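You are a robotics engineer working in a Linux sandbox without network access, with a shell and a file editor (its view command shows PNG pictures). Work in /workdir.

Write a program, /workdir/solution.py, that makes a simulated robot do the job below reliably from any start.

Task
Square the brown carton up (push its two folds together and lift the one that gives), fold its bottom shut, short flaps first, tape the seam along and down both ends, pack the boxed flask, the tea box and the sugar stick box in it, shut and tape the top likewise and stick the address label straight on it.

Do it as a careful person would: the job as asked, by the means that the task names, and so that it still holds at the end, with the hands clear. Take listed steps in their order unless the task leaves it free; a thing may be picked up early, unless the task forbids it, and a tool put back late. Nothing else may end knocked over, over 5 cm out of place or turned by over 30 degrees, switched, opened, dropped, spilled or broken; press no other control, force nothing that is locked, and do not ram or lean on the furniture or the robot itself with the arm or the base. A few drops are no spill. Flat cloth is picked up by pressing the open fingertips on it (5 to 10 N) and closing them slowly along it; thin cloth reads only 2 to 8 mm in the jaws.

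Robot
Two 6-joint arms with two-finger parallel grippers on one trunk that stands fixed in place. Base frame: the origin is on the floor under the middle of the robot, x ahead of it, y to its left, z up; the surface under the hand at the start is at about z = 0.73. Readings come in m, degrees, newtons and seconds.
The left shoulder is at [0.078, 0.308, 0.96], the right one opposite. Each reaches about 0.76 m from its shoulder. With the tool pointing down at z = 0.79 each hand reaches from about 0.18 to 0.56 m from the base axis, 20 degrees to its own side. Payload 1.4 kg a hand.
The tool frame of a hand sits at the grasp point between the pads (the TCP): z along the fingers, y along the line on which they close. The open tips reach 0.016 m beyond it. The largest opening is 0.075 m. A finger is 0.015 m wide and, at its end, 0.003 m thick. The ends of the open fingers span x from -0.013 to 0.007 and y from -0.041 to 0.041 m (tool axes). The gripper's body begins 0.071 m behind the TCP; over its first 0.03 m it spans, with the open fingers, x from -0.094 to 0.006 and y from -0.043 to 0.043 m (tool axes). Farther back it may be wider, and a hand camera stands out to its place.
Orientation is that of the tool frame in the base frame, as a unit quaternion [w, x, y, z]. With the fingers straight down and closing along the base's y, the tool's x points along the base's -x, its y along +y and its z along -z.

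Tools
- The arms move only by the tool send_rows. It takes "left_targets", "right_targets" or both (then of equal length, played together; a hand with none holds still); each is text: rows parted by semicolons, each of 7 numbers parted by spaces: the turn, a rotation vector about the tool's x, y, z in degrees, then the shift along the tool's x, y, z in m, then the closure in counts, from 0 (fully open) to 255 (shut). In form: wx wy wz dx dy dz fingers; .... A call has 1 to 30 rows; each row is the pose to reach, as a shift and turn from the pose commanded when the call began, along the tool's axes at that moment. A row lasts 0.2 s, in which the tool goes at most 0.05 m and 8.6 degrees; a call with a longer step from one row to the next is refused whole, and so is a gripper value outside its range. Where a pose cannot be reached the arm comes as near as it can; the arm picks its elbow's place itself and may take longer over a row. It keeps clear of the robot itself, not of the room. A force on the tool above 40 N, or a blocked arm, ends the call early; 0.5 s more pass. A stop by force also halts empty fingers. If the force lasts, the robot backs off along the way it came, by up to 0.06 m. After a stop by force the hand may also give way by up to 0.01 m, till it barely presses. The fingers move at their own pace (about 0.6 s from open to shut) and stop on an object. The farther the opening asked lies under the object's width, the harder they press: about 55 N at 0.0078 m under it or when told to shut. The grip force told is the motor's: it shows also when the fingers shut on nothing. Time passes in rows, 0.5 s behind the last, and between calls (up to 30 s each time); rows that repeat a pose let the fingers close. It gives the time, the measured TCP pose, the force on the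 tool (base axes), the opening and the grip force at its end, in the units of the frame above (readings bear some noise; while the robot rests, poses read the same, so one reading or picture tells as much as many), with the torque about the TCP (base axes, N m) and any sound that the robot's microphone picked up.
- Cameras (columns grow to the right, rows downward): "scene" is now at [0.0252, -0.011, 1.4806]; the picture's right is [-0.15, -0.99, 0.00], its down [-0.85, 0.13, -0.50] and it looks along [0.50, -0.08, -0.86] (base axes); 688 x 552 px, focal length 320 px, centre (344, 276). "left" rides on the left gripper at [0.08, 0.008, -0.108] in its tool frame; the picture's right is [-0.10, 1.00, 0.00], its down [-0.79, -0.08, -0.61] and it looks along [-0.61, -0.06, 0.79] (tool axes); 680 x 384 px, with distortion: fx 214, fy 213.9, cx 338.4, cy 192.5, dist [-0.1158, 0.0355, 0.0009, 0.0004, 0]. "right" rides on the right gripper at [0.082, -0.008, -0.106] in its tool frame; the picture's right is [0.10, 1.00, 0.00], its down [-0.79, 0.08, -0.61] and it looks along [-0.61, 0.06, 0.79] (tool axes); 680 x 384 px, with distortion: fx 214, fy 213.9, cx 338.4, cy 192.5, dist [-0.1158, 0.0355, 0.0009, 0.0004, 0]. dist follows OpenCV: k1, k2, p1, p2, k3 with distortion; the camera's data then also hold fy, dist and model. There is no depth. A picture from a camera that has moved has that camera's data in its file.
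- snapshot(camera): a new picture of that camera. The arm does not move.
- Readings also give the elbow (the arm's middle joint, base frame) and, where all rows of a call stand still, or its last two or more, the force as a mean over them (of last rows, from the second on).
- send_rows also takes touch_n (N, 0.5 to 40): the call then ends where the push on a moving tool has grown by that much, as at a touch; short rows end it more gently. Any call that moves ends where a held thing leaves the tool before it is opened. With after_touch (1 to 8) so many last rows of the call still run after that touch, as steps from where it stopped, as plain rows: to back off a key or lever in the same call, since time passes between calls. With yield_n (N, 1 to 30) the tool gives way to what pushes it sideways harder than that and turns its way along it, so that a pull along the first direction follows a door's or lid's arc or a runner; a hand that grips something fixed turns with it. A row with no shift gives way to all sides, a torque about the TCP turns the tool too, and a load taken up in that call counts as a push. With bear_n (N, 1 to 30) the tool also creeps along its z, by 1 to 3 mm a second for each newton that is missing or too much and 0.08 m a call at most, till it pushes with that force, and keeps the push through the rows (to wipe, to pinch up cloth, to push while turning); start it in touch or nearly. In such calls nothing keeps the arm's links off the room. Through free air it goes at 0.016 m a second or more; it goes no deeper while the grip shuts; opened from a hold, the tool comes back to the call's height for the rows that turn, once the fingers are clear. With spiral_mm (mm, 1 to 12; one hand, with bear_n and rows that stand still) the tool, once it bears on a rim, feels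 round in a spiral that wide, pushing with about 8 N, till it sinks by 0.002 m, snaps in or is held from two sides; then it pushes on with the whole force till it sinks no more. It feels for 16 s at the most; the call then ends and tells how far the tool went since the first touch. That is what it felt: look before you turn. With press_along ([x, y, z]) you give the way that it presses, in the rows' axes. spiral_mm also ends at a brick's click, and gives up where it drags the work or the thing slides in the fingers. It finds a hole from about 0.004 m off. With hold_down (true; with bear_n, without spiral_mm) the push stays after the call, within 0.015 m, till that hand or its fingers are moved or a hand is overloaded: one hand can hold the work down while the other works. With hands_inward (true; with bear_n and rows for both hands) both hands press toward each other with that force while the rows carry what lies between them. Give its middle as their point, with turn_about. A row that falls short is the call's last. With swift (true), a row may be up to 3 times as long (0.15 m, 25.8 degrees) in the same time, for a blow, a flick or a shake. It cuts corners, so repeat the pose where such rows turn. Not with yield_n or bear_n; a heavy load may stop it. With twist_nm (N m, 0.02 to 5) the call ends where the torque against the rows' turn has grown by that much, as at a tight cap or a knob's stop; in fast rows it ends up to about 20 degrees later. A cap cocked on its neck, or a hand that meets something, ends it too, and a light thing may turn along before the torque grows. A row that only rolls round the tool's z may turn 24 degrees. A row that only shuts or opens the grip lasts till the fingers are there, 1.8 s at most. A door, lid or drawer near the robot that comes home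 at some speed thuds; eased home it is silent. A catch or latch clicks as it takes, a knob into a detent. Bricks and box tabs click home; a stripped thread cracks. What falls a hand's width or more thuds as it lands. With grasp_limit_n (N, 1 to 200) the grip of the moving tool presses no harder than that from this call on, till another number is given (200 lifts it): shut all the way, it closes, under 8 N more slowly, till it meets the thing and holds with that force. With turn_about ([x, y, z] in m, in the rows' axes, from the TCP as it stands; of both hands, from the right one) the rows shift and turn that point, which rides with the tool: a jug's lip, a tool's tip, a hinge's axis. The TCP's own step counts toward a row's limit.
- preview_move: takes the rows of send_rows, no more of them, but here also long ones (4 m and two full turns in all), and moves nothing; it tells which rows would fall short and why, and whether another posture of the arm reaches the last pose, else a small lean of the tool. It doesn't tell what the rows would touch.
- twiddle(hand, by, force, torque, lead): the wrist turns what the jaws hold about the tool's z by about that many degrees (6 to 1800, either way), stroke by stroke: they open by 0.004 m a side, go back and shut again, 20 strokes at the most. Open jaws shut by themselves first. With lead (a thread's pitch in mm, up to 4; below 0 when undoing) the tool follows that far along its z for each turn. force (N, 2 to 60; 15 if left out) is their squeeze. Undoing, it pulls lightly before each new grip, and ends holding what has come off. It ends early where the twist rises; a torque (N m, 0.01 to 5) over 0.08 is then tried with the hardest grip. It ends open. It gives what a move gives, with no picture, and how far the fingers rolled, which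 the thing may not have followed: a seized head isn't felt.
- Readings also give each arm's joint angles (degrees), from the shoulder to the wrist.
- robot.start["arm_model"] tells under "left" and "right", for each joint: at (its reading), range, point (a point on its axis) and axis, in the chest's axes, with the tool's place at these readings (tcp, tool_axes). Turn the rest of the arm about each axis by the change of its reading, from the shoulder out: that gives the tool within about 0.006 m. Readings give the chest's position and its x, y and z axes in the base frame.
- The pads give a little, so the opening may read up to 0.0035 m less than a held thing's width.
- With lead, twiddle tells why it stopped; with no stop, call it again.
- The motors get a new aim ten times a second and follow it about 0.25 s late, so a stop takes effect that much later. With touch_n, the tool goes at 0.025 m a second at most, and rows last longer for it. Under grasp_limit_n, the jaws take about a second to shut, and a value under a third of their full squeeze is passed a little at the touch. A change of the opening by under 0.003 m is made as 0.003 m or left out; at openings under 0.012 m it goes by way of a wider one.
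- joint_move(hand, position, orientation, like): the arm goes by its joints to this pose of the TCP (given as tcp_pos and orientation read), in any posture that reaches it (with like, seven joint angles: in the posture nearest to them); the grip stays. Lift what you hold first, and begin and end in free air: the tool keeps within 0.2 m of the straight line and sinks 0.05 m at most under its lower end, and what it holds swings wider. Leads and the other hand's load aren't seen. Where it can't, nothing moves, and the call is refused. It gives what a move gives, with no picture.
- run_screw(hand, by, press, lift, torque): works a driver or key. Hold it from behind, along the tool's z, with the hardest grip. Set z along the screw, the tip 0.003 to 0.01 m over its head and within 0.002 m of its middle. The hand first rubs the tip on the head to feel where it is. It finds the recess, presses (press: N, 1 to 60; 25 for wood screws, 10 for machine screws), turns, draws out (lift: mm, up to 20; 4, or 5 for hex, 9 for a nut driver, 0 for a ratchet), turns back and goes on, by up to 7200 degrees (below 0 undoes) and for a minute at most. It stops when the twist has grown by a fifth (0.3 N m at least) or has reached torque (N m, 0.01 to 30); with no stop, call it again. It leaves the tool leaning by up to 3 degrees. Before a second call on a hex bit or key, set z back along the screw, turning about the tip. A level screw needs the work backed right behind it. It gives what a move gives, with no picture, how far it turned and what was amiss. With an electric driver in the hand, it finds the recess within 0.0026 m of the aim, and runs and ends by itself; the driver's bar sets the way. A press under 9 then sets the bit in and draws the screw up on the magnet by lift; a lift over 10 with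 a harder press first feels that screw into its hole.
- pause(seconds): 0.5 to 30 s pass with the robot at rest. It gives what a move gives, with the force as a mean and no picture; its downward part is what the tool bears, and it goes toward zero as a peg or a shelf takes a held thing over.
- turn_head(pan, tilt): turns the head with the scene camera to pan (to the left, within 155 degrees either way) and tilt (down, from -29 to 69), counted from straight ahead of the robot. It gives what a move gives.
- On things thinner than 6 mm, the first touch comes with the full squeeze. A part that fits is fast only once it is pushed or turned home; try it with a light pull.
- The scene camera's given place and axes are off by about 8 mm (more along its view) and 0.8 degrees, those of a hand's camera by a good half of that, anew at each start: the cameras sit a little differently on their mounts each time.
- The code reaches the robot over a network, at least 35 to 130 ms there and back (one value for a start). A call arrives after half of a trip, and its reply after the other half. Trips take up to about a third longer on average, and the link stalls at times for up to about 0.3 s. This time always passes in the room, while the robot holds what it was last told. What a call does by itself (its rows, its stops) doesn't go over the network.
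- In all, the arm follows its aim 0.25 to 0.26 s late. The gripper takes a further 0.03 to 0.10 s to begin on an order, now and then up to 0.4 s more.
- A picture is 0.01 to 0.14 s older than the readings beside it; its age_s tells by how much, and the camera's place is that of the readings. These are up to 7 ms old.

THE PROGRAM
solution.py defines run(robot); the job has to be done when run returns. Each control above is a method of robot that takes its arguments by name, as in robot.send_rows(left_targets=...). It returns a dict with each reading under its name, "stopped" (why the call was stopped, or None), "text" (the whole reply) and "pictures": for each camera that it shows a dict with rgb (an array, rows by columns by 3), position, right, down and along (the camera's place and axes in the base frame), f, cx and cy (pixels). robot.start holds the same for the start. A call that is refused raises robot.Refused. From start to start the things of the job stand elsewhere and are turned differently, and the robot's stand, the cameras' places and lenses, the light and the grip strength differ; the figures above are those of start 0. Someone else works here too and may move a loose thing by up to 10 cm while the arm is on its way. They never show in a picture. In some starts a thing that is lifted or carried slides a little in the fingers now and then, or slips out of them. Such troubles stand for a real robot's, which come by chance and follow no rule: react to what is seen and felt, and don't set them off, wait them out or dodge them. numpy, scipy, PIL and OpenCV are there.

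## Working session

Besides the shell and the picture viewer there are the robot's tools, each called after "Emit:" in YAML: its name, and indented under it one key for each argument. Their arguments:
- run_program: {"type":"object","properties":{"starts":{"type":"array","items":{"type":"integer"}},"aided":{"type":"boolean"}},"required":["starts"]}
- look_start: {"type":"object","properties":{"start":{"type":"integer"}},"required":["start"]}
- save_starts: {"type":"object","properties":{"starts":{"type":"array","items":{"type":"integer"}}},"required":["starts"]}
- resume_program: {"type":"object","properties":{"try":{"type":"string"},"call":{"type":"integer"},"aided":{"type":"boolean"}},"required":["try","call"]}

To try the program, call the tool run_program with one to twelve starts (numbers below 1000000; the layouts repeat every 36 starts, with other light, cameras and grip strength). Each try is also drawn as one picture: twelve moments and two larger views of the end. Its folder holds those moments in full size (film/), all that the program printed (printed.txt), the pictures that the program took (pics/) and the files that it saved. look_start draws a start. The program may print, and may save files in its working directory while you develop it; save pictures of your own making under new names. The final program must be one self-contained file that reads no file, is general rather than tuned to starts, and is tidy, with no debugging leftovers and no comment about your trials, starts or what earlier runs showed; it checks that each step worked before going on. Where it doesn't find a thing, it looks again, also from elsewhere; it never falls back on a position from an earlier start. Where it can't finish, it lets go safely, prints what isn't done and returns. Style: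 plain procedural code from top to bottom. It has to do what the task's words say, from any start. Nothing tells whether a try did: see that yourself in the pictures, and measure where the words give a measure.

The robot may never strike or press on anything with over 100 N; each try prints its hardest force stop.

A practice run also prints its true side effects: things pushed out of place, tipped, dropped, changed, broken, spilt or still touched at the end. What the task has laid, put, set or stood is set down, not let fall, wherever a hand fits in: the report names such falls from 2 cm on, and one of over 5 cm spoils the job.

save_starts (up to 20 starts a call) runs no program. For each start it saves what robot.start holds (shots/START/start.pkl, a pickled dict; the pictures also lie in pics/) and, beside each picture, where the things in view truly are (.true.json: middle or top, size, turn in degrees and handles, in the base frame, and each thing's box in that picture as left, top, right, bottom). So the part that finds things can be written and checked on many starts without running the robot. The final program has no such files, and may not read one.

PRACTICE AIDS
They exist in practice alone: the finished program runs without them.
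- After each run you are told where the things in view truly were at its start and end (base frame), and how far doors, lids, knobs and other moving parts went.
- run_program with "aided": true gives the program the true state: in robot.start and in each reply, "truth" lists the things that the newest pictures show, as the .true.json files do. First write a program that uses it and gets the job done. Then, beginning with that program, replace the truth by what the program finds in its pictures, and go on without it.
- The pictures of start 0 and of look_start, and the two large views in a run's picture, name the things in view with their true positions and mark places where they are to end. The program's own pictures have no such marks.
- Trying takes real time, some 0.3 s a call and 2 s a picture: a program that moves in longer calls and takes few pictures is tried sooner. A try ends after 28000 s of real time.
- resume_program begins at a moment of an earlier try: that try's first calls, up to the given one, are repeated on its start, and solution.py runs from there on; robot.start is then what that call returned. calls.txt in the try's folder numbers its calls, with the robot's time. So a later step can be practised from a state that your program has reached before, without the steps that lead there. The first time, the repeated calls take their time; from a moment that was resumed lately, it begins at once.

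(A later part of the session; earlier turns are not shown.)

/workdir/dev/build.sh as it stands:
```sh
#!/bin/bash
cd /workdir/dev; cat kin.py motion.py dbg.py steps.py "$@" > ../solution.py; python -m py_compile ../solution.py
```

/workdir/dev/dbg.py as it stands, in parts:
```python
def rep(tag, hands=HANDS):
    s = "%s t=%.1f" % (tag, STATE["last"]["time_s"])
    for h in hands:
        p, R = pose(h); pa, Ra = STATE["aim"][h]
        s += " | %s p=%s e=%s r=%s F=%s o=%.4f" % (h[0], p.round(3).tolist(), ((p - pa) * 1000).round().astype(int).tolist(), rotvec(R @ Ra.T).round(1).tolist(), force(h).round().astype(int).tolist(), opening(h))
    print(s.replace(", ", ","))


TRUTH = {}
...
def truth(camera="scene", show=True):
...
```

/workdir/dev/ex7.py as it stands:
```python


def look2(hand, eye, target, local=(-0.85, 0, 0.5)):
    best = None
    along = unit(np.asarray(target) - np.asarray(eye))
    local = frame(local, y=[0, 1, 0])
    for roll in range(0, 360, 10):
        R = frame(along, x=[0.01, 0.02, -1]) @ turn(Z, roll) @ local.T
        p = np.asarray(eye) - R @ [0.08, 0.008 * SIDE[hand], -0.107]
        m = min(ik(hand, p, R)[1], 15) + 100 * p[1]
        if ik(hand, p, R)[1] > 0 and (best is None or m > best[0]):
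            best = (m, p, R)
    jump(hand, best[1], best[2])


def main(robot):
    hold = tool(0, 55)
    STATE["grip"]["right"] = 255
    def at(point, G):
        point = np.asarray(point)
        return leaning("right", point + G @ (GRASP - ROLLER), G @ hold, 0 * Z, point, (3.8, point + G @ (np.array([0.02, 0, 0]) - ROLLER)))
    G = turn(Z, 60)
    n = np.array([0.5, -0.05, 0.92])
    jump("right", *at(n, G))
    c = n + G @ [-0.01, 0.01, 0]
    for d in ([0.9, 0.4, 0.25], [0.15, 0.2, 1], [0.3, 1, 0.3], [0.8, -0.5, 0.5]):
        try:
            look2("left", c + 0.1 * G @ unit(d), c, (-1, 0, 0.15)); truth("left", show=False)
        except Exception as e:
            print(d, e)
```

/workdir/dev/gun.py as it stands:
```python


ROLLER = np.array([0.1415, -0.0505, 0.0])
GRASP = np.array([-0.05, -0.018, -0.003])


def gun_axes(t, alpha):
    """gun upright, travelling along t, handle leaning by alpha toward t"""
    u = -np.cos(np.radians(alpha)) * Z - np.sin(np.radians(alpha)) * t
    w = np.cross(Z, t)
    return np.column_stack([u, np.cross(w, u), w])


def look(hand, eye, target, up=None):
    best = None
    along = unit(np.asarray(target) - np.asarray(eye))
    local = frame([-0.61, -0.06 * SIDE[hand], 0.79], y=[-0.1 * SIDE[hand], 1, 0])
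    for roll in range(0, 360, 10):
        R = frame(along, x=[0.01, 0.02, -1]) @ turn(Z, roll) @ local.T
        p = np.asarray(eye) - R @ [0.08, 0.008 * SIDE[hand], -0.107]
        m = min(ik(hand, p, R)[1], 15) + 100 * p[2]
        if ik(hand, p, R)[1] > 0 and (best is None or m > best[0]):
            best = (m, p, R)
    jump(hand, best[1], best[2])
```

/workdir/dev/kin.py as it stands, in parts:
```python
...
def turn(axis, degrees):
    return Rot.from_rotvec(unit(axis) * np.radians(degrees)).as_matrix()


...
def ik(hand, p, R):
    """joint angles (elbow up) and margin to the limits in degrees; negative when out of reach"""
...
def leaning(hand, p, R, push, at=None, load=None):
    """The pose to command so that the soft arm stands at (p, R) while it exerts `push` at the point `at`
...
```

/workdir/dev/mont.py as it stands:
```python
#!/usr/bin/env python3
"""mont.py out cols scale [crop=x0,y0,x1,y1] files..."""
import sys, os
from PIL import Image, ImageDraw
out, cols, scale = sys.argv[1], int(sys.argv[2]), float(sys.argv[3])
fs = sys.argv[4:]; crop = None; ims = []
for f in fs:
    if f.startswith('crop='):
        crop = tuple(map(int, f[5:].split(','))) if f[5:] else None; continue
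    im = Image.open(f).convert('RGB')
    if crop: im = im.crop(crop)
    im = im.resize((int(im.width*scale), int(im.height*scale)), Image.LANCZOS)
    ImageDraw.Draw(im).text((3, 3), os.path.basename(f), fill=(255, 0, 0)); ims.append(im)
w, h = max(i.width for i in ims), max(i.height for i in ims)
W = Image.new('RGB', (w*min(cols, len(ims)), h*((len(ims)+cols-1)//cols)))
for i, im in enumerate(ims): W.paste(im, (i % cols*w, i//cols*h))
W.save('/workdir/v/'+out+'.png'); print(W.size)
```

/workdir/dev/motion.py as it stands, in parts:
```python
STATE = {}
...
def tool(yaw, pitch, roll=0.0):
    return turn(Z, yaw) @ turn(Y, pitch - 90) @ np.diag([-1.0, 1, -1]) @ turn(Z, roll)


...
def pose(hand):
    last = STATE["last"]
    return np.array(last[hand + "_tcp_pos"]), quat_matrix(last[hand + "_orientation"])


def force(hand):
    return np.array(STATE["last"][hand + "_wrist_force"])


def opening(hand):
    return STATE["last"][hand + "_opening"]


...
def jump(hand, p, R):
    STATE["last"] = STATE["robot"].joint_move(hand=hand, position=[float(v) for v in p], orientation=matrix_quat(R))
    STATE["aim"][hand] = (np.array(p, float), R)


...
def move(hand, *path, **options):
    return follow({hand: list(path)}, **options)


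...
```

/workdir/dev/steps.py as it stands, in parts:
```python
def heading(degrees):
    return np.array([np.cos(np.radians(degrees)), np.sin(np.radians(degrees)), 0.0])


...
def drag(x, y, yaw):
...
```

Emit:
resume_program:
  try: "016_start22"
  call: 45

```text
start 22: the program ran to its end; ended at 67 s after 9 calls; force stops 0; side effects: wp gun is still touched; picture: runs/019_start22/film.png
truly, at the start (base frame, m): brown carton middle [0.445, -0.163, 0.732], turned -85.0 degrees; boxed flask middle [0.38, 0.192, 0.757], turned -95.0 degrees; brown carton inside top [0.401, -0.167, 0.818], turned -85.0 degrees; tea box middle [0.498, 0.166, 0.751], turned -114.0 degrees; sugar stick box middle [0.627, 0.003, 0.747], turned 144.0 degrees; address label middle [0.614, 0.207, 0.805], turned -104.0 degrees; brown carton left bottom flap middle [0.353, -0.136, 0.739], turned to 0.0 degrees (shut 90.0, open 0.0); brown carton front bottom flap middle [0.352, -0.171, 0.732], turned to 0.0 degrees (shut 90.0, open 0.0); brown carton left wall middle [0.442, -0.128, 0.739], turned to 2.0 degrees (shut 90.0, open 0.0); brown carton back bottom flap middle [0.366, -0.34, 0.742], turned to 0.0 degrees (shut 90.0, open 0.0); brown carton left top flap middle [0.532, -0.12, 0.739], turned to 0.0 degrees (shut 90.0, open 0.0); brown carton back wall middle [0.459, -0.332, 0.742], turned to 178.0 degrees (shut 90.0, open 0.0); brown carton front top flap middle [0.539, -0.155, 0.732], turned to 0.0 degrees (shut 90.0, open 0.0); brown carton back top flap middle [0.553, -0.324, 0.742], turned to 0.0 degrees (shut 90.0, open 0.0)
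truly, at the end (base frame, m): boxed flask middle [0.392, 0.387, 0.757], turned 174.0 degrees; brown carton inside top [0.369, -0.114, 0.818], turned -82.0 degrees; tea box middle [0.491, 0.168, 0.751], turned -120.0 degrees; sugar stick box middle [0.491, 0.302, 0.747], turned 177.0 degrees; address label middle [0.608, 0.232, 0.805], turned -118.0 degrees; red tape gun middle [0.372, -0.152, 0.891], turned 63.0 degrees; brown carton left top flap middle [0.497, -0.061, 0.739], turned to 0.0 degrees (shut 90.0, open 0.0); brown carton front top flap middle [0.506, -0.095, 0.732], turned to 0.0 degrees (shut 90.0, open 0.0); brown carton left wall middle [0.408, -0.073, 0.739], turned to 2.0 degrees (shut 90.0, open 0.0); brown carton back bottom flap middle [0.343, -0.289, 0.742], turned to 0.0 degrees (shut 90.0, open 0.0); brown carton back wall middle [0.436, -0.276, 0.742], turned to 178.0 degrees (shut 90.0, open 0.0); brown carton front bottom flap middle [0.32, -0.12, 0.732], turned to 0.0 degrees (shut 90.0, open 0.0); brown carton left bottom flap middle [0.319, -0.085, 0.739], turned to 0.0 degrees (shut 90.0, open 0.0); brown carton back top flap middle [0.529, -0.263, 0.742], turned to 0.0 degrees (shut 90.0, open 0.0); label feeder middle [0.631, 0.22, 0.767], turned -118.0 degrees; leaflet middle [0.856, -0.125, 0.863], turned -82.0 degrees
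truly, parts that move: brown carton left bottom flap turns from 90 (shut) to 0 (open) degrees: 0 at the start, 0 to 0 on the way, 0 at the end; brown carton front bottom flap turns from 90 (shut) to 0 (open) degrees: 0 at the start, 0 to 0 on the way, 0 at the end; brown carton left wall turns from 90 (shut) to 0 (open) degrees: 2 at the start, 2 to 2 on the way, 2 at the end; brown carton back bottom flap turns from 90 (shut) to 0 (open) degrees: 0 at the start, 0 to 0 on the way, 0 at the end; brown carton left top flap turns from 90 (shut) to 0 (open) degrees: 0 at the start, 0 to 0 on the way, 0 at the end; brown carton back wall turns from 90 (shut) to 0 (open) degrees: 178 at the start, 178 to 178 on the way, 178 at the end; brown carton front top flap turns from 90 (shut) to 0 (open) degrees: 0 at the start, 0 to 0 on the way, 0 at the end; brown carton back top flap turns from 90 (shut) to 0 (open) degrees: 0 at the start, 0 to 0 on the way, 0 at the end
```

```bash
cd /workdir; P=runs/019_start22/pics; python dev/mont.py out 2 1 $(ls $P/*left.png | tail -4)
```

```text
(1360, 768)
```

View /workdir/v/out.png

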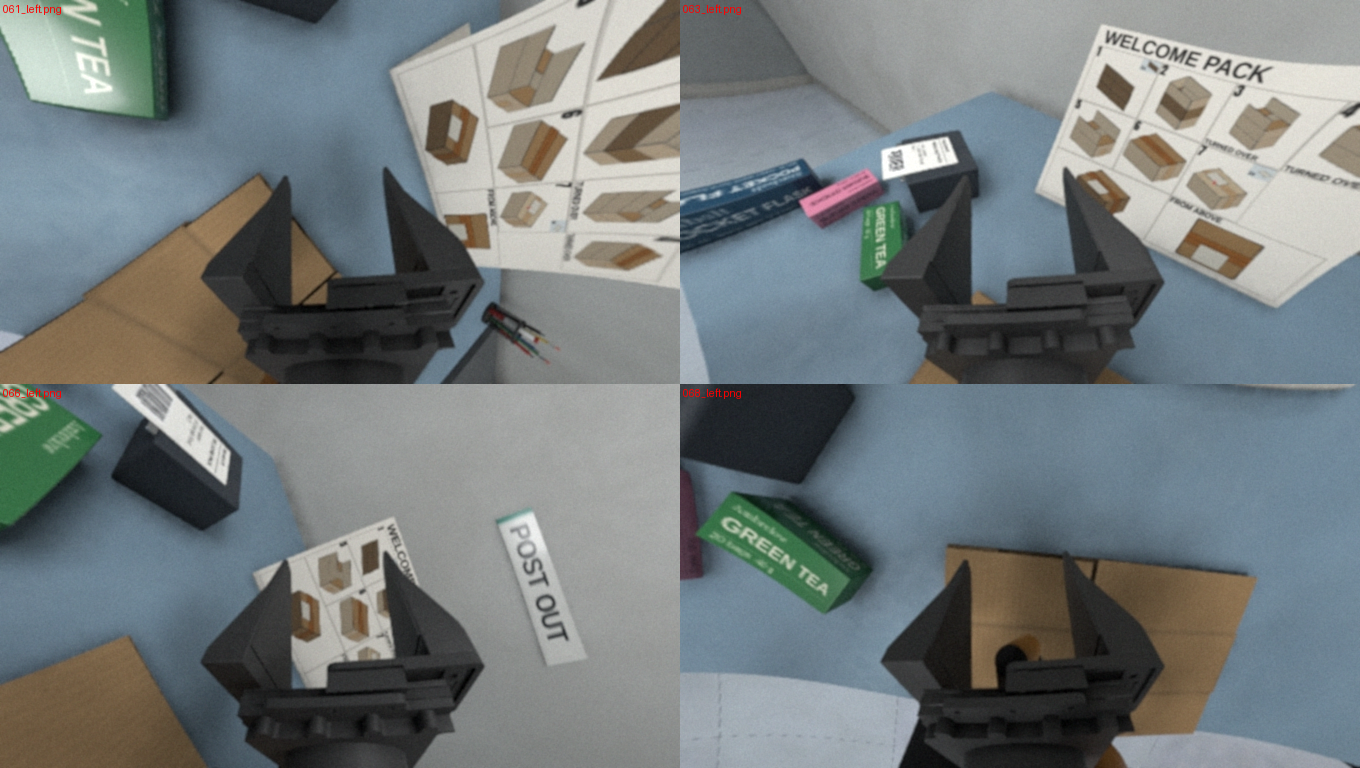

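```bash
cd /workdir/dev; sed -i 's/c + 0.1 \* G @ unit(d), c, (-1, 0, 0.15))/c + 0.13 * G @ unit(d), c, (-0.1, 0, 1))/; s/n = np.array(\[0.5, -0.05, 0.92\])/n = np.array([0.45, -0.05, 0.95])/' ex7.py; ./build.sh gun.py ex7.py
```

```text
(no output)
```

Emit:
resume_program:
  try: "016_start22"
  call: 45

```text
start 22: the program ran to its end; ended at 66 s after 7 calls; force stops 0; side effects: wp gun is still touched; picture: runs/020_start22/film.png
truly, at the start (base frame, m): brown carton middle [0.445, -0.163, 0.732], turned -85.0 degrees; boxed flask middle [0.38, 0.192, 0.757], turned -95.0 degrees; brown carton inside top [0.401, -0.167, 0.818], turned -85.0 degrees; tea box middle [0.498, 0.166, 0.751], turned -114.0 degrees; sugar stick box middle [0.627, 0.003, 0.747], turned 144.0 degrees; address label middle [0.614, 0.207, 0.805], turned -104.0 degrees; brown carton left bottom flap middle [0.353, -0.136, 0.739], turned to 0.0 degrees (shut 90.0, open 0.0); brown carton front bottom flap middle [0.352, -0.171, 0.732], turned to 0.0 degrees (shut 90.0, open 0.0); brown carton left wall middle [0.442, -0.128, 0.739], turned to 2.0 degrees (shut 90.0, open 0.0); brown carton back bottom flap middle [0.366, -0.34, 0.742], turned to 0.0 degrees (shut 90.0, open 0.0); brown carton left top flap middle [0.532, -0.12, 0.739], turned to 0.0 degrees (shut 90.0, open 0.0); brown carton back wall middle [0.459, -0.332, 0.742], turned to 178.0 degrees (shut 90.0, open 0.0); brown carton front top flap middle [0.539, -0.155, 0.732], turned to 0.0 degrees (shut 90.0, open 0.0); brown carton back top flap middle [0.553, -0.324, 0.742], turned to 0.0 degrees (shut 90.0, open 0.0)
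truly, at the end (base frame, m): brown carton middle [0.413, -0.108, 0.732], turned -82.0 degrees; boxed flask middle [0.392, 0.387, 0.757], turned 174.0 degrees; brown carton inside top [0.369, -0.114, 0.818], turned -82.0 degrees; tea box middle [0.491, 0.168, 0.751], turned -120.0 degrees; sugar stick box middle [0.491, 0.302, 0.747], turned 177.0 degrees; address label middle [0.608, 0.232, 0.805], turned -118.0 degrees; red tape gun middle [0.34, -0.151, 0.941], turned 59.0 degrees; brown carton left top flap middle [0.497, -0.061, 0.739], turned to 0.0 degrees (shut 90.0, open 0.0); brown carton left wall middle [0.408, -0.073, 0.739], turned to 2.0 degrees (shut 90.0, open 0.0); brown carton back bottom flap middle [0.343, -0.289, 0.742], turned to 0.0 degrees (shut 90.0, open 0.0); brown carton front bottom flap middle [0.32, -0.12, 0.732], turned to 0.0 degrees (shut 90.0, open 0.0); brown carton front top flap middle [0.506, -0.095, 0.732], turned to 0.0 degrees (shut 90.0, open 0.0); brown carton left bottom flap middle [0.319, -0.085, 0.739], turned to 0.0 degrees (shut 90.0, open 0.0); brown carton back wall middle [0.436, -0.276, 0.742], turned to 178.0 degrees (shut 90.0, open 0.0); brown carton back top flap middle [0.529, -0.263, 0.742], turned to 0.0 degrees (shut 90.0, open 0.0); label feeder middle [0.631, 0.22, 0.767], turned -118.0 degrees
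truly, parts that move: brown carton left bottom flap turns from 90 (shut) to 0 (open) degrees: 0 at the start, 0 to 0 on the way, 0 at the end; brown carton front bottom flap turns from 90 (shut) to 0 (open) degrees: 0 at the start, 0 to 0 on the way, 0 at the end; brown carton left wall turns from 90 (shut) to 0 (open) degrees: 2 at the start, 2 to 2 on the way, 2 at the end; brown carton back bottom flap turns from 90 (shut) to 0 (open) degrees: 0 at the start, 0 to 0 on the way, 0 at the end; brown carton left top flap turns from 90 (shut) to 0 (open) degrees: 0 at the start, 0 to 0 on the way, 0 at the end; brown carton back wall turns from 90 (shut) to 0 (open) degrees: 178 at the start, 178 to 178 on the way, 178 at the end; brown carton front top flap turns from 90 (shut) to 0 (open) degrees: 0 at the start, 0 to 0 on the way, 0 at the end; brown carton back top flap turns from 90 (shut) to 0 (open) degrees: 0 at the start, 0 to 0 on the way, 0 at the end
[0.8, -0.5, 0.5] 'NoneType' object is not subscriptable
```

```bash
cd /workdir; P=runs/020_start22/pics; python dev/mont.py out 2 2.5 crop=220,0,470,170 $(ls $P/*left.png | tail -4)
```

```text
(1250, 850)
```

View /workdir/v/out.png

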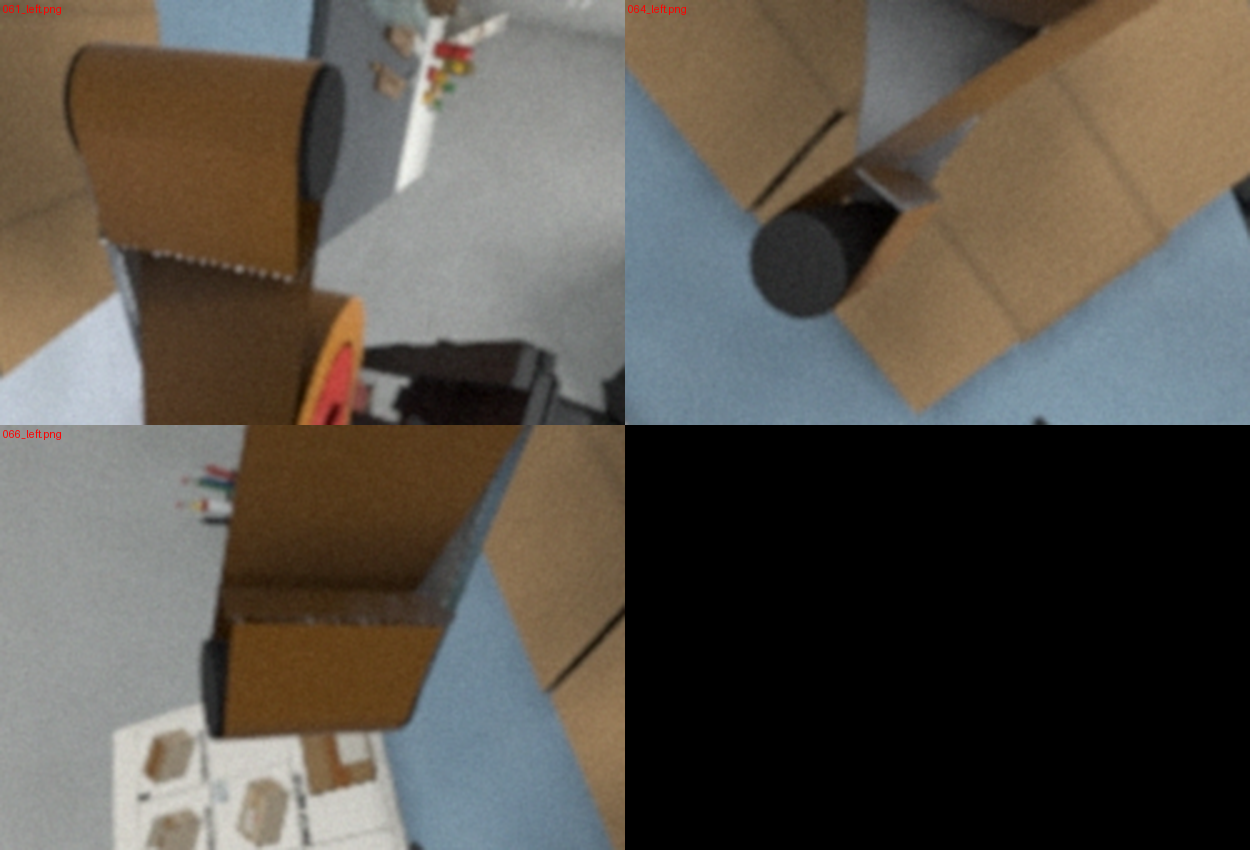

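```bash
cd /workdir/dev; python - <<'E'
s=open('ex7.py').read()
i=s.index('def main')
open('gun.py','a').write(s[:i])
open('ex6.py','w').write('''

def main(robot):
    hold = tool(0, 55)
    t = heading(135)
    STATE["grip"]["right"] = 255
    def at(point, alpha, push=0 * Z):
        G = gun_axes(t, alpha)
        point = np.asarray(point)
        return leaning("right", point + G @ (GRASP - ROLLER), G @ hold, push, point, (3.8, point + G @ (np.array([0.02, 0, 0]) - ROLLER)))
    def roller(tag):
        p, R = pose("right")
        G = R @ hold.T
        print(tag, (p + G @ (ROLLER - GRASP)).round(4), "alpha %.1f" % np.degrees(np.arcsin(-G[:, 0] @ t)), "w", G[:, 2].round(2), force("right").round(), opening("right"))
    start = np.array([0.51, -0.31, 0.742 + 0.012])
    jump("right", *at(start + 0.05 * Z, 30)); roller("up")
    look2("left", [0.55, -0.12, 0.86], start + 0.03 * t, (-0.1, 0, 1))
    for alpha, f in ((45, 8), (30, 14), (0, 10), (-30, 8)):
        move("right", at(start + 0.03 * Z, alpha), at(start + 0.01 * Z, alpha), speed=0.06)
        move("right", at(start, alpha, -f * Z), speed=0.04); roller("press"); truth("left", show=False)
        move("right", at(start + 0.06 * t, alpha, -f * Z + 2 * t), speed=0.04); roller("pull"); truth("left", show=False)
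        move("right", at(start + 0.06 * t + 0.03 * Z, alpha), speed=0.06); roller("lift"); truth("left", show=False)
''')
E
./build.sh gun.py ex6.py
```

```text
(no output)
```

Emit:
resume_program:
  try: "016_start22"
  call: 45

```text
start 22: the program crashed; ended at 60 s after 1 calls; force stops 0; side effects: wp gun is still touched; picture: runs/021_start22/film.png
truly, at the start (base frame, m): brown carton middle [0.445, -0.163, 0.732], turned -85.0 degrees; boxed flask middle [0.38, 0.192, 0.757], turned -95.0 degrees; brown carton inside top [0.401, -0.167, 0.818], turned -85.0 degrees; tea box middle [0.498, 0.166, 0.751], turned -114.0 degrees; sugar stick box middle [0.627, 0.003, 0.747], turned 144.0 degrees; address label middle [0.614, 0.207, 0.805], turned -104.0 degrees; brown carton left bottom flap middle [0.353, -0.136, 0.739], turned to 0.0 degrees (shut 90.0, open 0.0); brown carton front bottom flap middle [0.352, -0.171, 0.732], turned to 0.0 degrees (shut 90.0, open 0.0); brown carton left wall middle [0.442, -0.128, 0.739], turned to 2.0 degrees (shut 90.0, open 0.0); brown carton back bottom flap middle [0.366, -0.34, 0.742], turned to 0.0 degrees (shut 90.0, open 0.0); brown carton left top flap middle [0.532, -0.12, 0.739], turned to 0.0 degrees (shut 90.0, open 0.0); brown carton back wall middle [0.459, -0.332, 0.742], turned to 178.0 degrees (shut 90.0, open 0.0); brown carton front top flap middle [0.539, -0.155, 0.732], turned to 0.0 degrees (shut 90.0, open 0.0); brown carton back top flap middle [0.553, -0.324, 0.742], turned to 0.0 degrees (shut 90.0, open 0.0)
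truly, at the end (base frame, m): brown carton middle [0.413, -0.108, 0.732], turned -82.0 degrees; boxed flask middle [0.392, 0.387, 0.757], turned 174.0 degrees; brown carton inside top [0.369, -0.114, 0.818], turned -82.0 degrees; tea box middle [0.491, 0.168, 0.751], turned -120.0 degrees; sugar stick box middle [0.491, 0.302, 0.747], turned 177.0 degrees; address label middle [0.608, 0.232, 0.805], turned -118.0 degrees; red tape gun middle [0.483, -0.251, 0.946], turned -43.0 degrees; label feeder middle [0.631, 0.22, 0.767], turned -118.0 degrees; brown carton back wall middle [0.436, -0.276, 0.742], turned to 178.0 degrees (shut 90.0, open 0.0); brown carton back top flap middle [0.529, -0.263, 0.742], turned to 0.0 degrees (shut 90.0, open 0.0); brown carton back bottom flap middle [0.343, -0.289, 0.742], turned to 0.0 degrees (shut 90.0, open 0.0); brown carton front top flap middle [0.506, -0.095, 0.732], turned to 0.0 degrees (shut 90.0, open 0.0); brown carton left wall middle [0.408, -0.073, 0.739], turned to 2.0 degrees (shut 90.0, open 0.0); brown carton left top flap middle [0.497, -0.061, 0.739], turned to 0.0 degrees (shut 90.0, open 0.0); brown carton front bottom flap middle [0.32, -0.12, 0.732], turned to 0.0 degrees (shut 90.0, open 0.0); brown carton left bottom flap middle [0.319, -0.085, 0.739], turned to 0.0 degrees (shut 90.0, open 0.0)
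truly, parts that move: brown carton left bottom flap turns from 90 (shut) to 0 (open) degrees: 0 at the start, 0 to 0 on the way, 0 at the end; brown carton front bottom flap turns from 90 (shut) to 0 (open) degrees: 0 at the start, 0 to 0 on the way, 0 at the end; brown carton left wall turns from 90 (shut) to 0 (open) degrees: 2 at the start, 2 to 2 on the way, 2 at the end; brown carton back bottom flap turns from 90 (shut) to 0 (open) degrees: 0 at the start, 0 to 0 on the way, 0 at the end; brown carton left top flap turns from 90 (shut) to 0 (open) degrees: 0 at the start, 0 to 0 on the way, 0 at the end; brown carton back wall turns from 90 (shut) to 0 (open) degrees: 178 at the start, 178 to 178 on the way, 178 at the end; brown carton front top flap turns from 90 (shut) to 0 (open) degrees: 0 at the start, 0 to 0 on the way, 0 at the end; brown carton back top flap turns from 90 (shut) to 0 (open) degrees: 0 at the start, 0 to 0 on the way, 0 at the end
Traceback (most recent call last):
  File "solution.py", line 227, in run
    main(robot)
    ~~~~^^^^^^^
  File "solution.py", line 373, in main
    jump("right", *at(start + 0.05 * Z, 30)); roller("up")
    ~~~~^^^^^^^^^^^^^^^^^^^^^^^^^^^^^^^^^^^^
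  File "solution.py", line 142, in jump
    STATE["last"] = STATE["robot"].joint_move(hand=hand, position=[float(v) for v in p], orientation=matrix_quat(R))
                    ~~~~~~~~~~~~~~~~~~~~~~~~~^^^^^^^^^^^^^^^^^^^^^^^^^^^^^^^^^^^^^^^^^^^^^^^^^^^^^^^^^^^^^^^^^^^^^^^
Refused: it found no way there; nothing moved
```

```bash
cd /workdir; P=runs/021_start22/pics; python dev/mont.py out 3 1.3 crop=170,0,520,190 $(ls $P/*left.png | tail -12)
```

```text
ls: cannot access 'runs/021_start22/pics/*left.png': No such file or directory
Traceback (most recent call last):
  File "/workdir/dev/mont.py", line 14, in <module>
    w, h = max(i.width for i in ims), max(i.height for i in ims)
           ~~~^^^^^^^^^^^^^^^^^^^^^^
ValueError: max() iterable argument is empty
```

View /workdir/v/out.png

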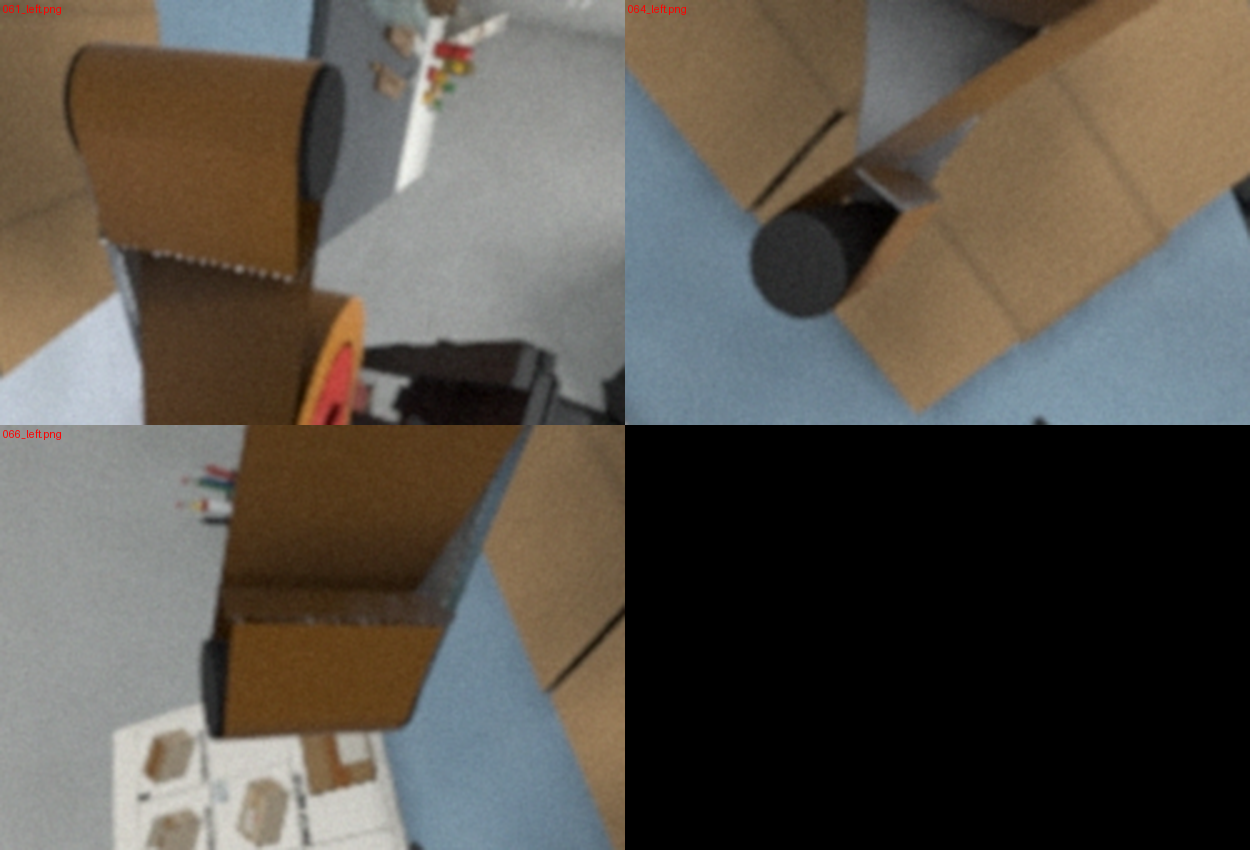

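```bash
cd /workdir/dev; cat > t.py <<'E'
exec(open('kin.py').read()); exec(open('motion.py').read()); exec(open('steps.py').read()); exec(open('gun.py').read())
def path(c,t,top):
    out=[]
    for s,z,a in [(-0.132,top-0.05,0),(-0.132,top+0.012,0),(0,top+0.012,15),(0.132,top+0.012,40),(0.132,top-0.05,45),(0.132,top-0.05,20)]:
        out.append((np.array([c[0],c[1],z])+s*t,gun_axes(t,a)))
    return out
for top in (0.835,0.92):
  for pitch in (50,60,75,90):
    hold=tool(0,pitch)
    print('top',top,'pitch',pitch)
    for x in (0.35,0.42,0.49,0.56):
        row=''
        for y in (0.05,-0.05,-0.15,-0.25,-0.35):
            best=max((min(ik('right',p+G@(GRASP-ROLLER),G@hold)[1] for p,G in path((x,y),heading(h),top)),h) for h in range(90,270,10))
            row+=' %4d@%3d'%best
        print(x,row)
E
python t.py
```

```text
top 0.835 pitch 50
0.35   -19@190   -9@190  -14@180  -25@180  -23@160
0.42   -33@170  -23@170  -10@170  -21@160  -16@140
0.49   -36@160  -28@160  -24@160  -18@150  -21@130
0.56   -40@150  -34@150  -35@140  -34@140  -33@120
top 0.835 pitch 60
0.35   -17@190  -11@190   -1@180  -23@170  -24@150
0.42   -22@180  -12@180   -8@170  -14@160  -15@150
0.49   -35@160  -29@160  -15@160  -10@150  -14@140
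0.56   -39@150  -33@150  -25@150  -24@140  -22@130
top 0.835 pitch 75
0.35   -16@200  -18@190    1@180  -15@170  -14@150
0.42   -29@180  -16@180  -20@180  -11@160  -18@150
0.49   -33@170  -25@170  -24@160  -19@150  -13@140
0.56   -40@160  -31@160  -30@150  -21@150  -29@130
top 0.835 pitch 90
0.35   -62@200  -62@160  -62@140  -58@160  -58@140
0.42   -62@200  -62@190  -62@150  -62@130  -62@110
0.49   -62@190  -62@190  -62@170  -62@160  -62@150
0.56   -62@170  -62@180  -62@170  -62@160  -62@150
top 0.92 pitch 50
0.35   -30@180  -26@180  -43@180  -32@150  -33@130
0.42   -39@170  -31@170  -27@160  -29@150  -27@140
0.49   -45@150  -39@150  -28@150  -26@140  -33@130
0.56   -49@140  -43@140  -43@140  -34@130  -39@120
top 0.92 pitch 60
0.35   -30@180  -18@180  -28@180  -41@180  -41@160
0.42   -32@170  -23@170  -21@160  -17@150  -14@140
0.49   -35@160  -29@160  -28@150  -26@140  -21@130
0.56   -44@150  -40@150  -34@140  -34@130  -32@120
top 0.92 pitch 75
0.35   -25@190   -4@190  -20@170  -30@150  -30@130
0.42   -29@180  -16@180   -6@170  -14@160    0@140
0.49   -33@170  -25@170  -24@160  -19@150  -14@140
0.56   -44@160  -39@160  -30@150  -30@140  -29@130
top 0.92 pitch 90
0.35   -62@200  -62@190  -62@170  -62@150  -62@130
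0.42   -62@200  -62@190  -62@170  -62@160  -62@140
0.49   -62@190  -62@190  -62@170  -62@160  -62@150
0.56   -62@170  -62@170  -62@170  -62@160  -62@150
```

```bash
cd /workdir/dev
sed -i 's/heading(135)/heading(160)/; s/start = np.array(\[0.51, -0.31,/start = np.array([0.53, -0.22,/; s/look2("left", \[0.55, -0.12, 0.86\]/look2("left", [0.53, -0.04, 0.86]/' ex6.py; cat > t.py <<'E'
exec(open('kin.py').read()); exec(open('motion.py').read()); exec(open('steps.py').read()); exec(open('gun.py').read())
hold=tool(0,55); t=heading(160)
for a in (45,30,0,-30):
  for s in (0,0.06):
    G=gun_axes(t,a); p=np.array([0.53,-0.22,0.754])+s*t
    print(a,s,ik('right',*leaning('right',p+G@(GRASP-ROLLER),G@hold,-10*Z,p)))
E
python t.py
```

```text
45 0 (array([ -3.4036,  17.8703, 152.7848, -27.0662,  51.366 , 109.3349]), np.float64(8.66507709436577))
45 0.06 (array([  1.1815,   8.8219, 166.1997, -33.3587,  54.5998, 112.5139]), np.float64(5.4860630306122715))
30 0 (array([ -6.269 ,  18.9081, 133.9192,  -0.1674,  48.7377, 109.4004]), np.float64(8.599551615819038))
30 0.06 (array([ -3.2278,   7.7249, 148.2443,  -5.3977,  50.3871, 112.491 ]), np.float64(5.508983112283303))
0 0 (array([-10.1642,  45.0399,  81.9765,  44.8678,  45.1852, 105.2931]), np.float64(12.706932140019788))
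0 0.06 (array([ -8.6753,  32.0451, 103.0048,  34.8121,  45.4867, 107.7217]), np.float64(10.278348817229144))
-30 0 (array([-12.2322,  86.1561,  14.445 ,  93.005 ,  41.3609,  98.2505]), np.float64(-5.00502163497643))
-30 0.06 (array([-11.3277,  85.3693,  14.4744,  92.6837,  41.2633,  99.887 ]), np.float64(-4.683724954802656))
```

```bash
cd /workdir/dev; sed -i 's/(0, 10), (-30, 8))/(0, 10))/' ex6.py; ./build.sh gun.py ex6.py
```

```text
(no output)
```

Emit:
resume_program:
  try: "016_start22"
  call: 45

```text
start 22: the program ran to its end; ended at 95 s after 23 calls; force stops 0; side effects: wp gun is still touched; picture: runs/022_start22/film.png
truly, at the start (base frame, m): brown carton middle [0.445, -0.163, 0.732], turned -85.0 degrees; boxed flask middle [0.38, 0.192, 0.757], turned -95.0 degrees; brown carton inside top [0.401, -0.167, 0.818], turned -85.0 degrees; tea box middle [0.498, 0.166, 0.751], turned -114.0 degrees; sugar stick box middle [0.627, 0.003, 0.747], turned 144.0 degrees; address label middle [0.614, 0.207, 0.805], turned -104.0 degrees; brown carton left bottom flap middle [0.353, -0.136, 0.739], turned to 0.0 degrees (shut 90.0, open 0.0); brown carton front bottom flap middle [0.352, -0.171, 0.732], turned to 0.0 degrees (shut 90.0, open 0.0); brown carton left wall middle [0.442, -0.128, 0.739], turned to 2.0 degrees (shut 90.0, open 0.0); brown carton back bottom flap middle [0.366, -0.34, 0.742], turned to 0.0 degrees (shut 90.0, open 0.0); brown carton left top flap middle [0.532, -0.12, 0.739], turned to 0.0 degrees (shut 90.0, open 0.0); brown carton back wall middle [0.459, -0.332, 0.742], turned to 178.0 degrees (shut 90.0, open 0.0); brown carton front top flap middle [0.539, -0.155, 0.732], turned to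 0.0 degrees (shut 90.0, open 0.0); brown carton back top flap middle [0.553, -0.324, 0.742], turned to 0.0 degrees (shut 90.0, open 0.0)
truly, at the end (base frame, m): boxed flask middle [0.392, 0.387, 0.757], turned 174.0 degrees; brown carton inside top [0.369, -0.114, 0.818], turned -82.0 degrees; tea box middle [0.491, 0.168, 0.751], turned -120.0 degrees; sugar stick box middle [0.491, 0.302, 0.747], turned 177.0 degrees; address label middle [0.608, 0.232, 0.805], turned -118.0 degrees; red tape gun middle [0.517, -0.215, 0.917], turned -158.0 degrees; brown carton left wall middle [0.408, -0.073, 0.739], turned to 2.0 degrees (shut 90.0, open 0.0); brown carton front top flap middle [0.506, -0.095, 0.732], turned to 0.0 degrees (shut 90.0, open 0.0); brown carton left top flap middle [0.497, -0.061, 0.739], turned to 0.0 degrees (shut 90.0, open 0.0); brown carton back wall middle [0.436, -0.276, 0.742], turned to 178.0 degrees (shut 90.0, open 0.0); brown carton front bottom flap middle [0.32, -0.12, 0.732], turned to 0.0 degrees (shut 90.0, open 0.0); brown carton left bottom flap middle [0.319, -0.085, 0.739], turned to 0.0 degrees (shut 90.0, open 0.0); brown carton back top flap middle [0.529, -0.263, 0.741], turned to 0.4 degrees (shut 90.0, open 0.0); brown carton back bottom flap middle [0.343, -0.289, 0.742], turned to 0.0 degrees (shut 90.0, open 0.0); leaflet middle [0.856, -0.125, 0.863], turned -82.0 degrees; label feeder middle [0.631, 0.22, 0.767], turned -118.0 degrees
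truly, parts that move: brown carton left bottom flap turns from 90 (shut) to 0 (open) degrees: 0 at the start, 0 to 0 on the way, 0 at the end; brown carton front bottom flap turns from 90 (shut) to 0 (open) degrees: 0 at the start, 0 to 0 on the way, 0 at the end; brown carton left wall turns from 90 (shut) to 0 (open) degrees: 2 at the start, 2 to 2 on the way, 2 at the end; brown carton back bottom flap turns from 90 (shut) to 0 (open) degrees: 0 at the start, 0 to 0 on the way, 0 at the end; brown carton left top flap turns from 90 (shut) to 0 (open) degrees: 0 at the start, 0 to 0 on the way, 0 at the end; brown carton back wall turns from 90 (shut) to 0 (open) degrees: 178 at the start, 178 to 178 on the way, 178 at the end; brown carton front top flap turns from 90 (shut) to 0 (open) degrees: 0 at the start, 0 to 0 on the way, 0 at the end; brown carton back top flap turns from 90 (shut) to 0 (open) degrees: 0 at the start, 0 to 0.5 on the way, 0.4 at the end
up [ 0.5244 -0.2212  0.8005] alpha 29.1 w [-0.35 -0.94  0.01] [ 1. -0. -3.] 0.0218
press [ 0.5316 -0.2204  0.756 ] alpha 45.1 w [-0.35 -0.94 -0.  ] [-0. -2.  6.] 0.0218
pull [ 0.4863 -0.2284  0.7542] alpha 45.0 w [-0.43 -0.9   0.01] [ 7. -4.  2.] 0.0218
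lift [ 0.4607 -0.2092  0.7637] alpha 42.1 w [-0.37 -0.93  0.04] [ 2. -1. -9.] 0.0218
press [ 0.5262 -0.2211  0.7524] alpha 28.9 w [-0.35 -0.94  0.  ] [-3.  0. 10.] 0.0218
pull [ 0.481  -0.2162  0.7522] alpha 30.6 w [-0.38 -0.92  0.03] [ 3. -3.  8.] 0.0218
lift [ 0.4768 -0.2112  0.7785] alpha 30.3 w [-0.37 -0.93  0.02] [ 1. -2. -6.] 0.0218
press [ 0.53   -0.2222  0.7552] alpha 0.1 w [-0.35 -0.94  0.01] [ 1. -1.  7.] 0.0218
pull [ 0.4547 -0.1922  0.7555] alpha -4.4 w [-0.35 -0.94 -0.  ] [ 3. -2.  7.] 0.0218
lift [ 0.4683 -0.1968  0.7813] alpha -0.9 w [-0.34 -0.94 -0.  ] [ 1. -0. -6.] 0.0218
```

```bash
cd /workdir; P=runs/022_start22/pics; python dev/mont.py out 3 1.3 crop=170,0,520,190 $(ls $P/*left.png | tail -9)
```

```text
(1365, 741)
```

View /workdir/v/out.png

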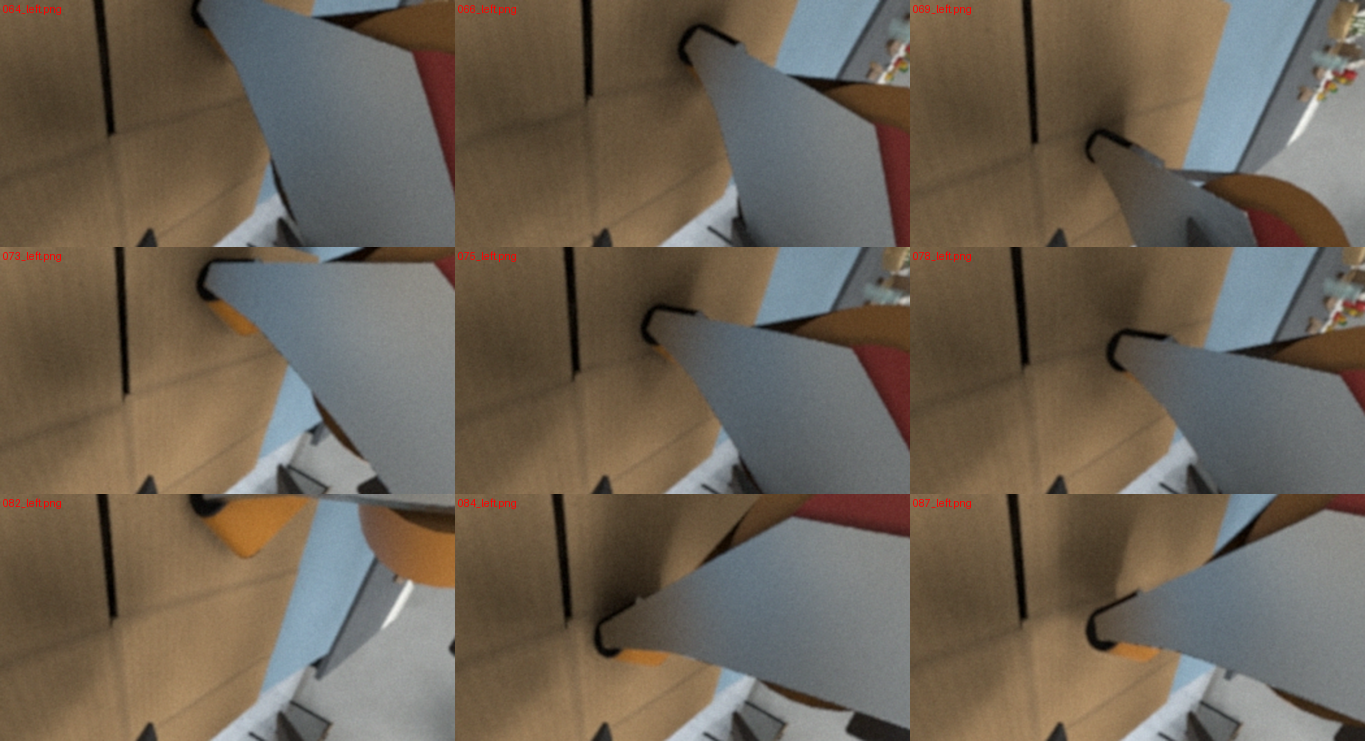

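```bash
cd /workdir/dev
grep -n "" ../runs/015_start22/calls.txt | sed -n '45,66p' | cut -c1-60 | tr '\n' ';'
cat > ex8.py <<'E'


def carton():
    truth(show=False)
    c = TRUTH["brown carton"]
    u = turn(Z, c["yaw"] + 90) @ X
    return np.array(c["centre"]), u, np.cross(Z, u)


def main(robot):
    STATE["grip"].update(left=255, right=60)
    c, u, v = carton(); c, u, v = carton()
    jump("left", [0.3, 0.3, 0.95], tool(0, 80))
    p, R = pose("right")
    jump("right", p - 0.04 * v + 0.08 * Z, tool(10, 80))
    def top(a, s=-0.04):
        return c + (s - 0.17 * np.cos(np.radians(a))) * v + (0.17 * np.sin(np.radians(a)) + 0.005 + 0.016) * Z
    R = tool(10, 80)
    c, u, v = carton(); a0 = TRUTH["left wall"]["now"]; print(a0)
    move("right", (top(a0) + 0.03 * Z, R, 0), leaning("right", top(a0), R, -6 * Z), speed=0.06); truth()
    for a in (90, 105, 120, 130, 138):
        move("right", leaning("right", top(a), R, -6 * Z + 1.5 * v), speed=0.05); rep("a %d" % a, ["right"]); truth()
    move("right", *[(top(a) + 0.002 * Z, R) for a in (130, 120, 110, 100)], (top(95) + 0.05 * Z, R), speed=0.05); truth()
    robot.pause(seconds=3); truth()
E
./build.sh gun.py ex8.py
```

```text
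45:45 61.2 s snapshot;46:46 62.2 s send_rows;47:47 62.4 s snapshot;48:48 63.4 s send_rows;49:49 63.5 s snapshot;50:50 64.6 s send_rows;51:51 64.7 s snapshot;52:52 65.7 s send_rows;53:53 65.8 s snapshot;54:54 67.5 s send_rows;55:55 67.6 s snapshot;56:56 69.0 s send_rows;57:57 69.1 s snapshot;58:58 71.2 s send_rows;59:59 71.3 s snapshot;60:60 72.7 s send_rows;61:61 72.8 s snapshot;62:62 74.0 s send_rows;63:63 74.1 s snapshot;64:64 75.1 s send_rows;65:65 75.2 s snapshot;66:66 76.4 s send_rows;
```

Emit:
resume_program:
  try: "015_start22"
  call: 81
  aided: true

```text
start 22: the program crashed; ended at 90 s after 4 calls; force stops 0; side effects: none; picture: runs/023_start22/film.png
truly, at the start (base frame, m): brown carton middle [0.445, -0.163, 0.732], turned -85.0 degrees; boxed flask middle [0.38, 0.192, 0.757], turned -95.0 degrees; brown carton inside top [0.401, -0.167, 0.818], turned -85.0 degrees; tea box middle [0.498, 0.166, 0.751], turned -114.0 degrees; sugar stick box middle [0.627, 0.003, 0.747], turned 144.0 degrees; address label middle [0.614, 0.207, 0.805], turned -104.0 degrees; brown carton left bottom flap middle [0.353, -0.136, 0.739], turned to 0.0 degrees (shut 90.0, open 0.0); brown carton front bottom flap middle [0.352, -0.171, 0.732], turned to 0.0 degrees (shut 90.0, open 0.0); brown carton left wall middle [0.442, -0.128, 0.739], turned to 2.0 degrees (shut 90.0, open 0.0); brown carton back bottom flap middle [0.366, -0.34, 0.742], turned to 0.0 degrees (shut 90.0, open 0.0); brown carton left top flap middle [0.532, -0.12, 0.739], turned to 0.0 degrees (shut 90.0, open 0.0); brown carton back wall middle [0.459, -0.332, 0.742], turned to 178.0 degrees (shut 90.0, open 0.0); brown carton front top flap middle [0.539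, -0.155, 0.732], turned to 0.0 degrees (shut 90.0, open 0.0); brown carton back top flap middle [0.553, -0.324, 0.742], turned to 0.0 degrees (shut 90.0, open 0.0)
truly, at the end (base frame, m): brown carton middle [0.396, -0.058, 0.732], turned -79.0 degrees; boxed flask middle [0.392, 0.387, 0.757], turned 174.0 degrees; tea box middle [0.491, 0.17, 0.751], turned -121.0 degrees; sugar stick box middle [0.491, 0.302, 0.747], turned 177.0 degrees; address label middle [0.608, 0.232, 0.805], turned -118.0 degrees; brown carton right bottom flap middle [0.339, -0.227, 0.811], turned to -0.0 degrees (shut 90.0, open 0.0); red tape gun middle [0.531, -0.549, 0.759], turned 14.0 degrees; brown carton left wall middle [0.379, 0.029, 0.813], turned to 67.2 degrees (shut 90.0, open 0.0); brown carton back wall middle [0.409, -0.123, 0.892], turned to 112.8 degrees (shut 90.0, open 0.0); brown carton left bottom flap middle [0.291, 0.011, 0.813], turned to 0.0 degrees (shut 90.0, open 0.0); brown carton back top flap middle [0.501, -0.104, 0.892], turned to 0.0 degrees (shut 90.0, open 0.0); brown carton back bottom flap middle [0.317, -0.141, 0.892], turned to 0.0 degrees (shut 90.0, open 0.0); brown carton left top flap middle [0.467, 0.046, 0.813], turned to 0.8 degrees (shut 90.0, open 0.0); label feeder middle [0.631, 0.22, 0.767], turned -118.0 degrees; brown carton front bottom flap middle [0.304, -0.077, 0.732], turned to 0.0 degrees (shut 90.0, open 0.0); brown carton front top flap middle [0.488, -0.04, 0.732], turned to 0.3 degrees (shut 90.0, open 0.0)
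truly, parts that move: brown carton left bottom flap turns from 90 (shut) to 0 (open) degrees: 0 at the start, 0 to 0 on the way, 0 at the end; brown carton front bottom flap turns from 90 (shut) to 0 (open) degrees: 0 at the start, 0 to 0 on the way, 0 at the end; brown carton left wall turns from 90 (shut) to 0 (open) degrees: 2 at the start, 2 to 125.7 on the way, 67.2 at the end; brown carton back bottom flap turns from 90 (shut) to 0 (open) degrees: 0 at the start, 0 to 0 on the way, 0 at the end; brown carton left top flap turns from 90 (shut) to 0 (open) degrees: 0 at the start, 0 to 0.8 on the way, 0.8 at the end; brown carton back wall turns from 90 (shut) to 0 (open) degrees: 178 at the start, 54.3 to 178 on the way, 112.8 at the end; brown carton front top flap turns from 90 (shut) to 0 (open) degrees: 0 at the start, 0 to 0.3 on the way, 0.3 at the end; brown carton back top flap turns from 90 (shut) to 0 (open) degrees: 0 at the start, 0 to 0 on the way, 0 at the end
Traceback (most recent call last):
  File "solution.py", line 227, in run
    main(robot)
    ~~~~^^^^^^^
  File "solution.py", line 372, in main
    jump("right", p - 0.04 * v + 0.08 * Z, tool(10, 80))
    ~~~~^^^^^^^^^^^^^^^^^^^^^^^^^^^^^^^^^^^^^^^^^^^^^^^^
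  File "solution.py", line 142, in jump
    STATE["last"] = STATE["robot"].joint_move(hand=hand, position=[float(v) for v in p], orientation=matrix_quat(R))
                    ~~~~~~~~~~~~~~~~~~~~~~~~~^^^^^^^^^^^^^^^^^^^^^^^^^^^^^^^^^^^^^^^^^^^^^^^^^^^^^^^^^^^^^^^^^^^^^^^
Refused: it found no way there; nothing moved
```

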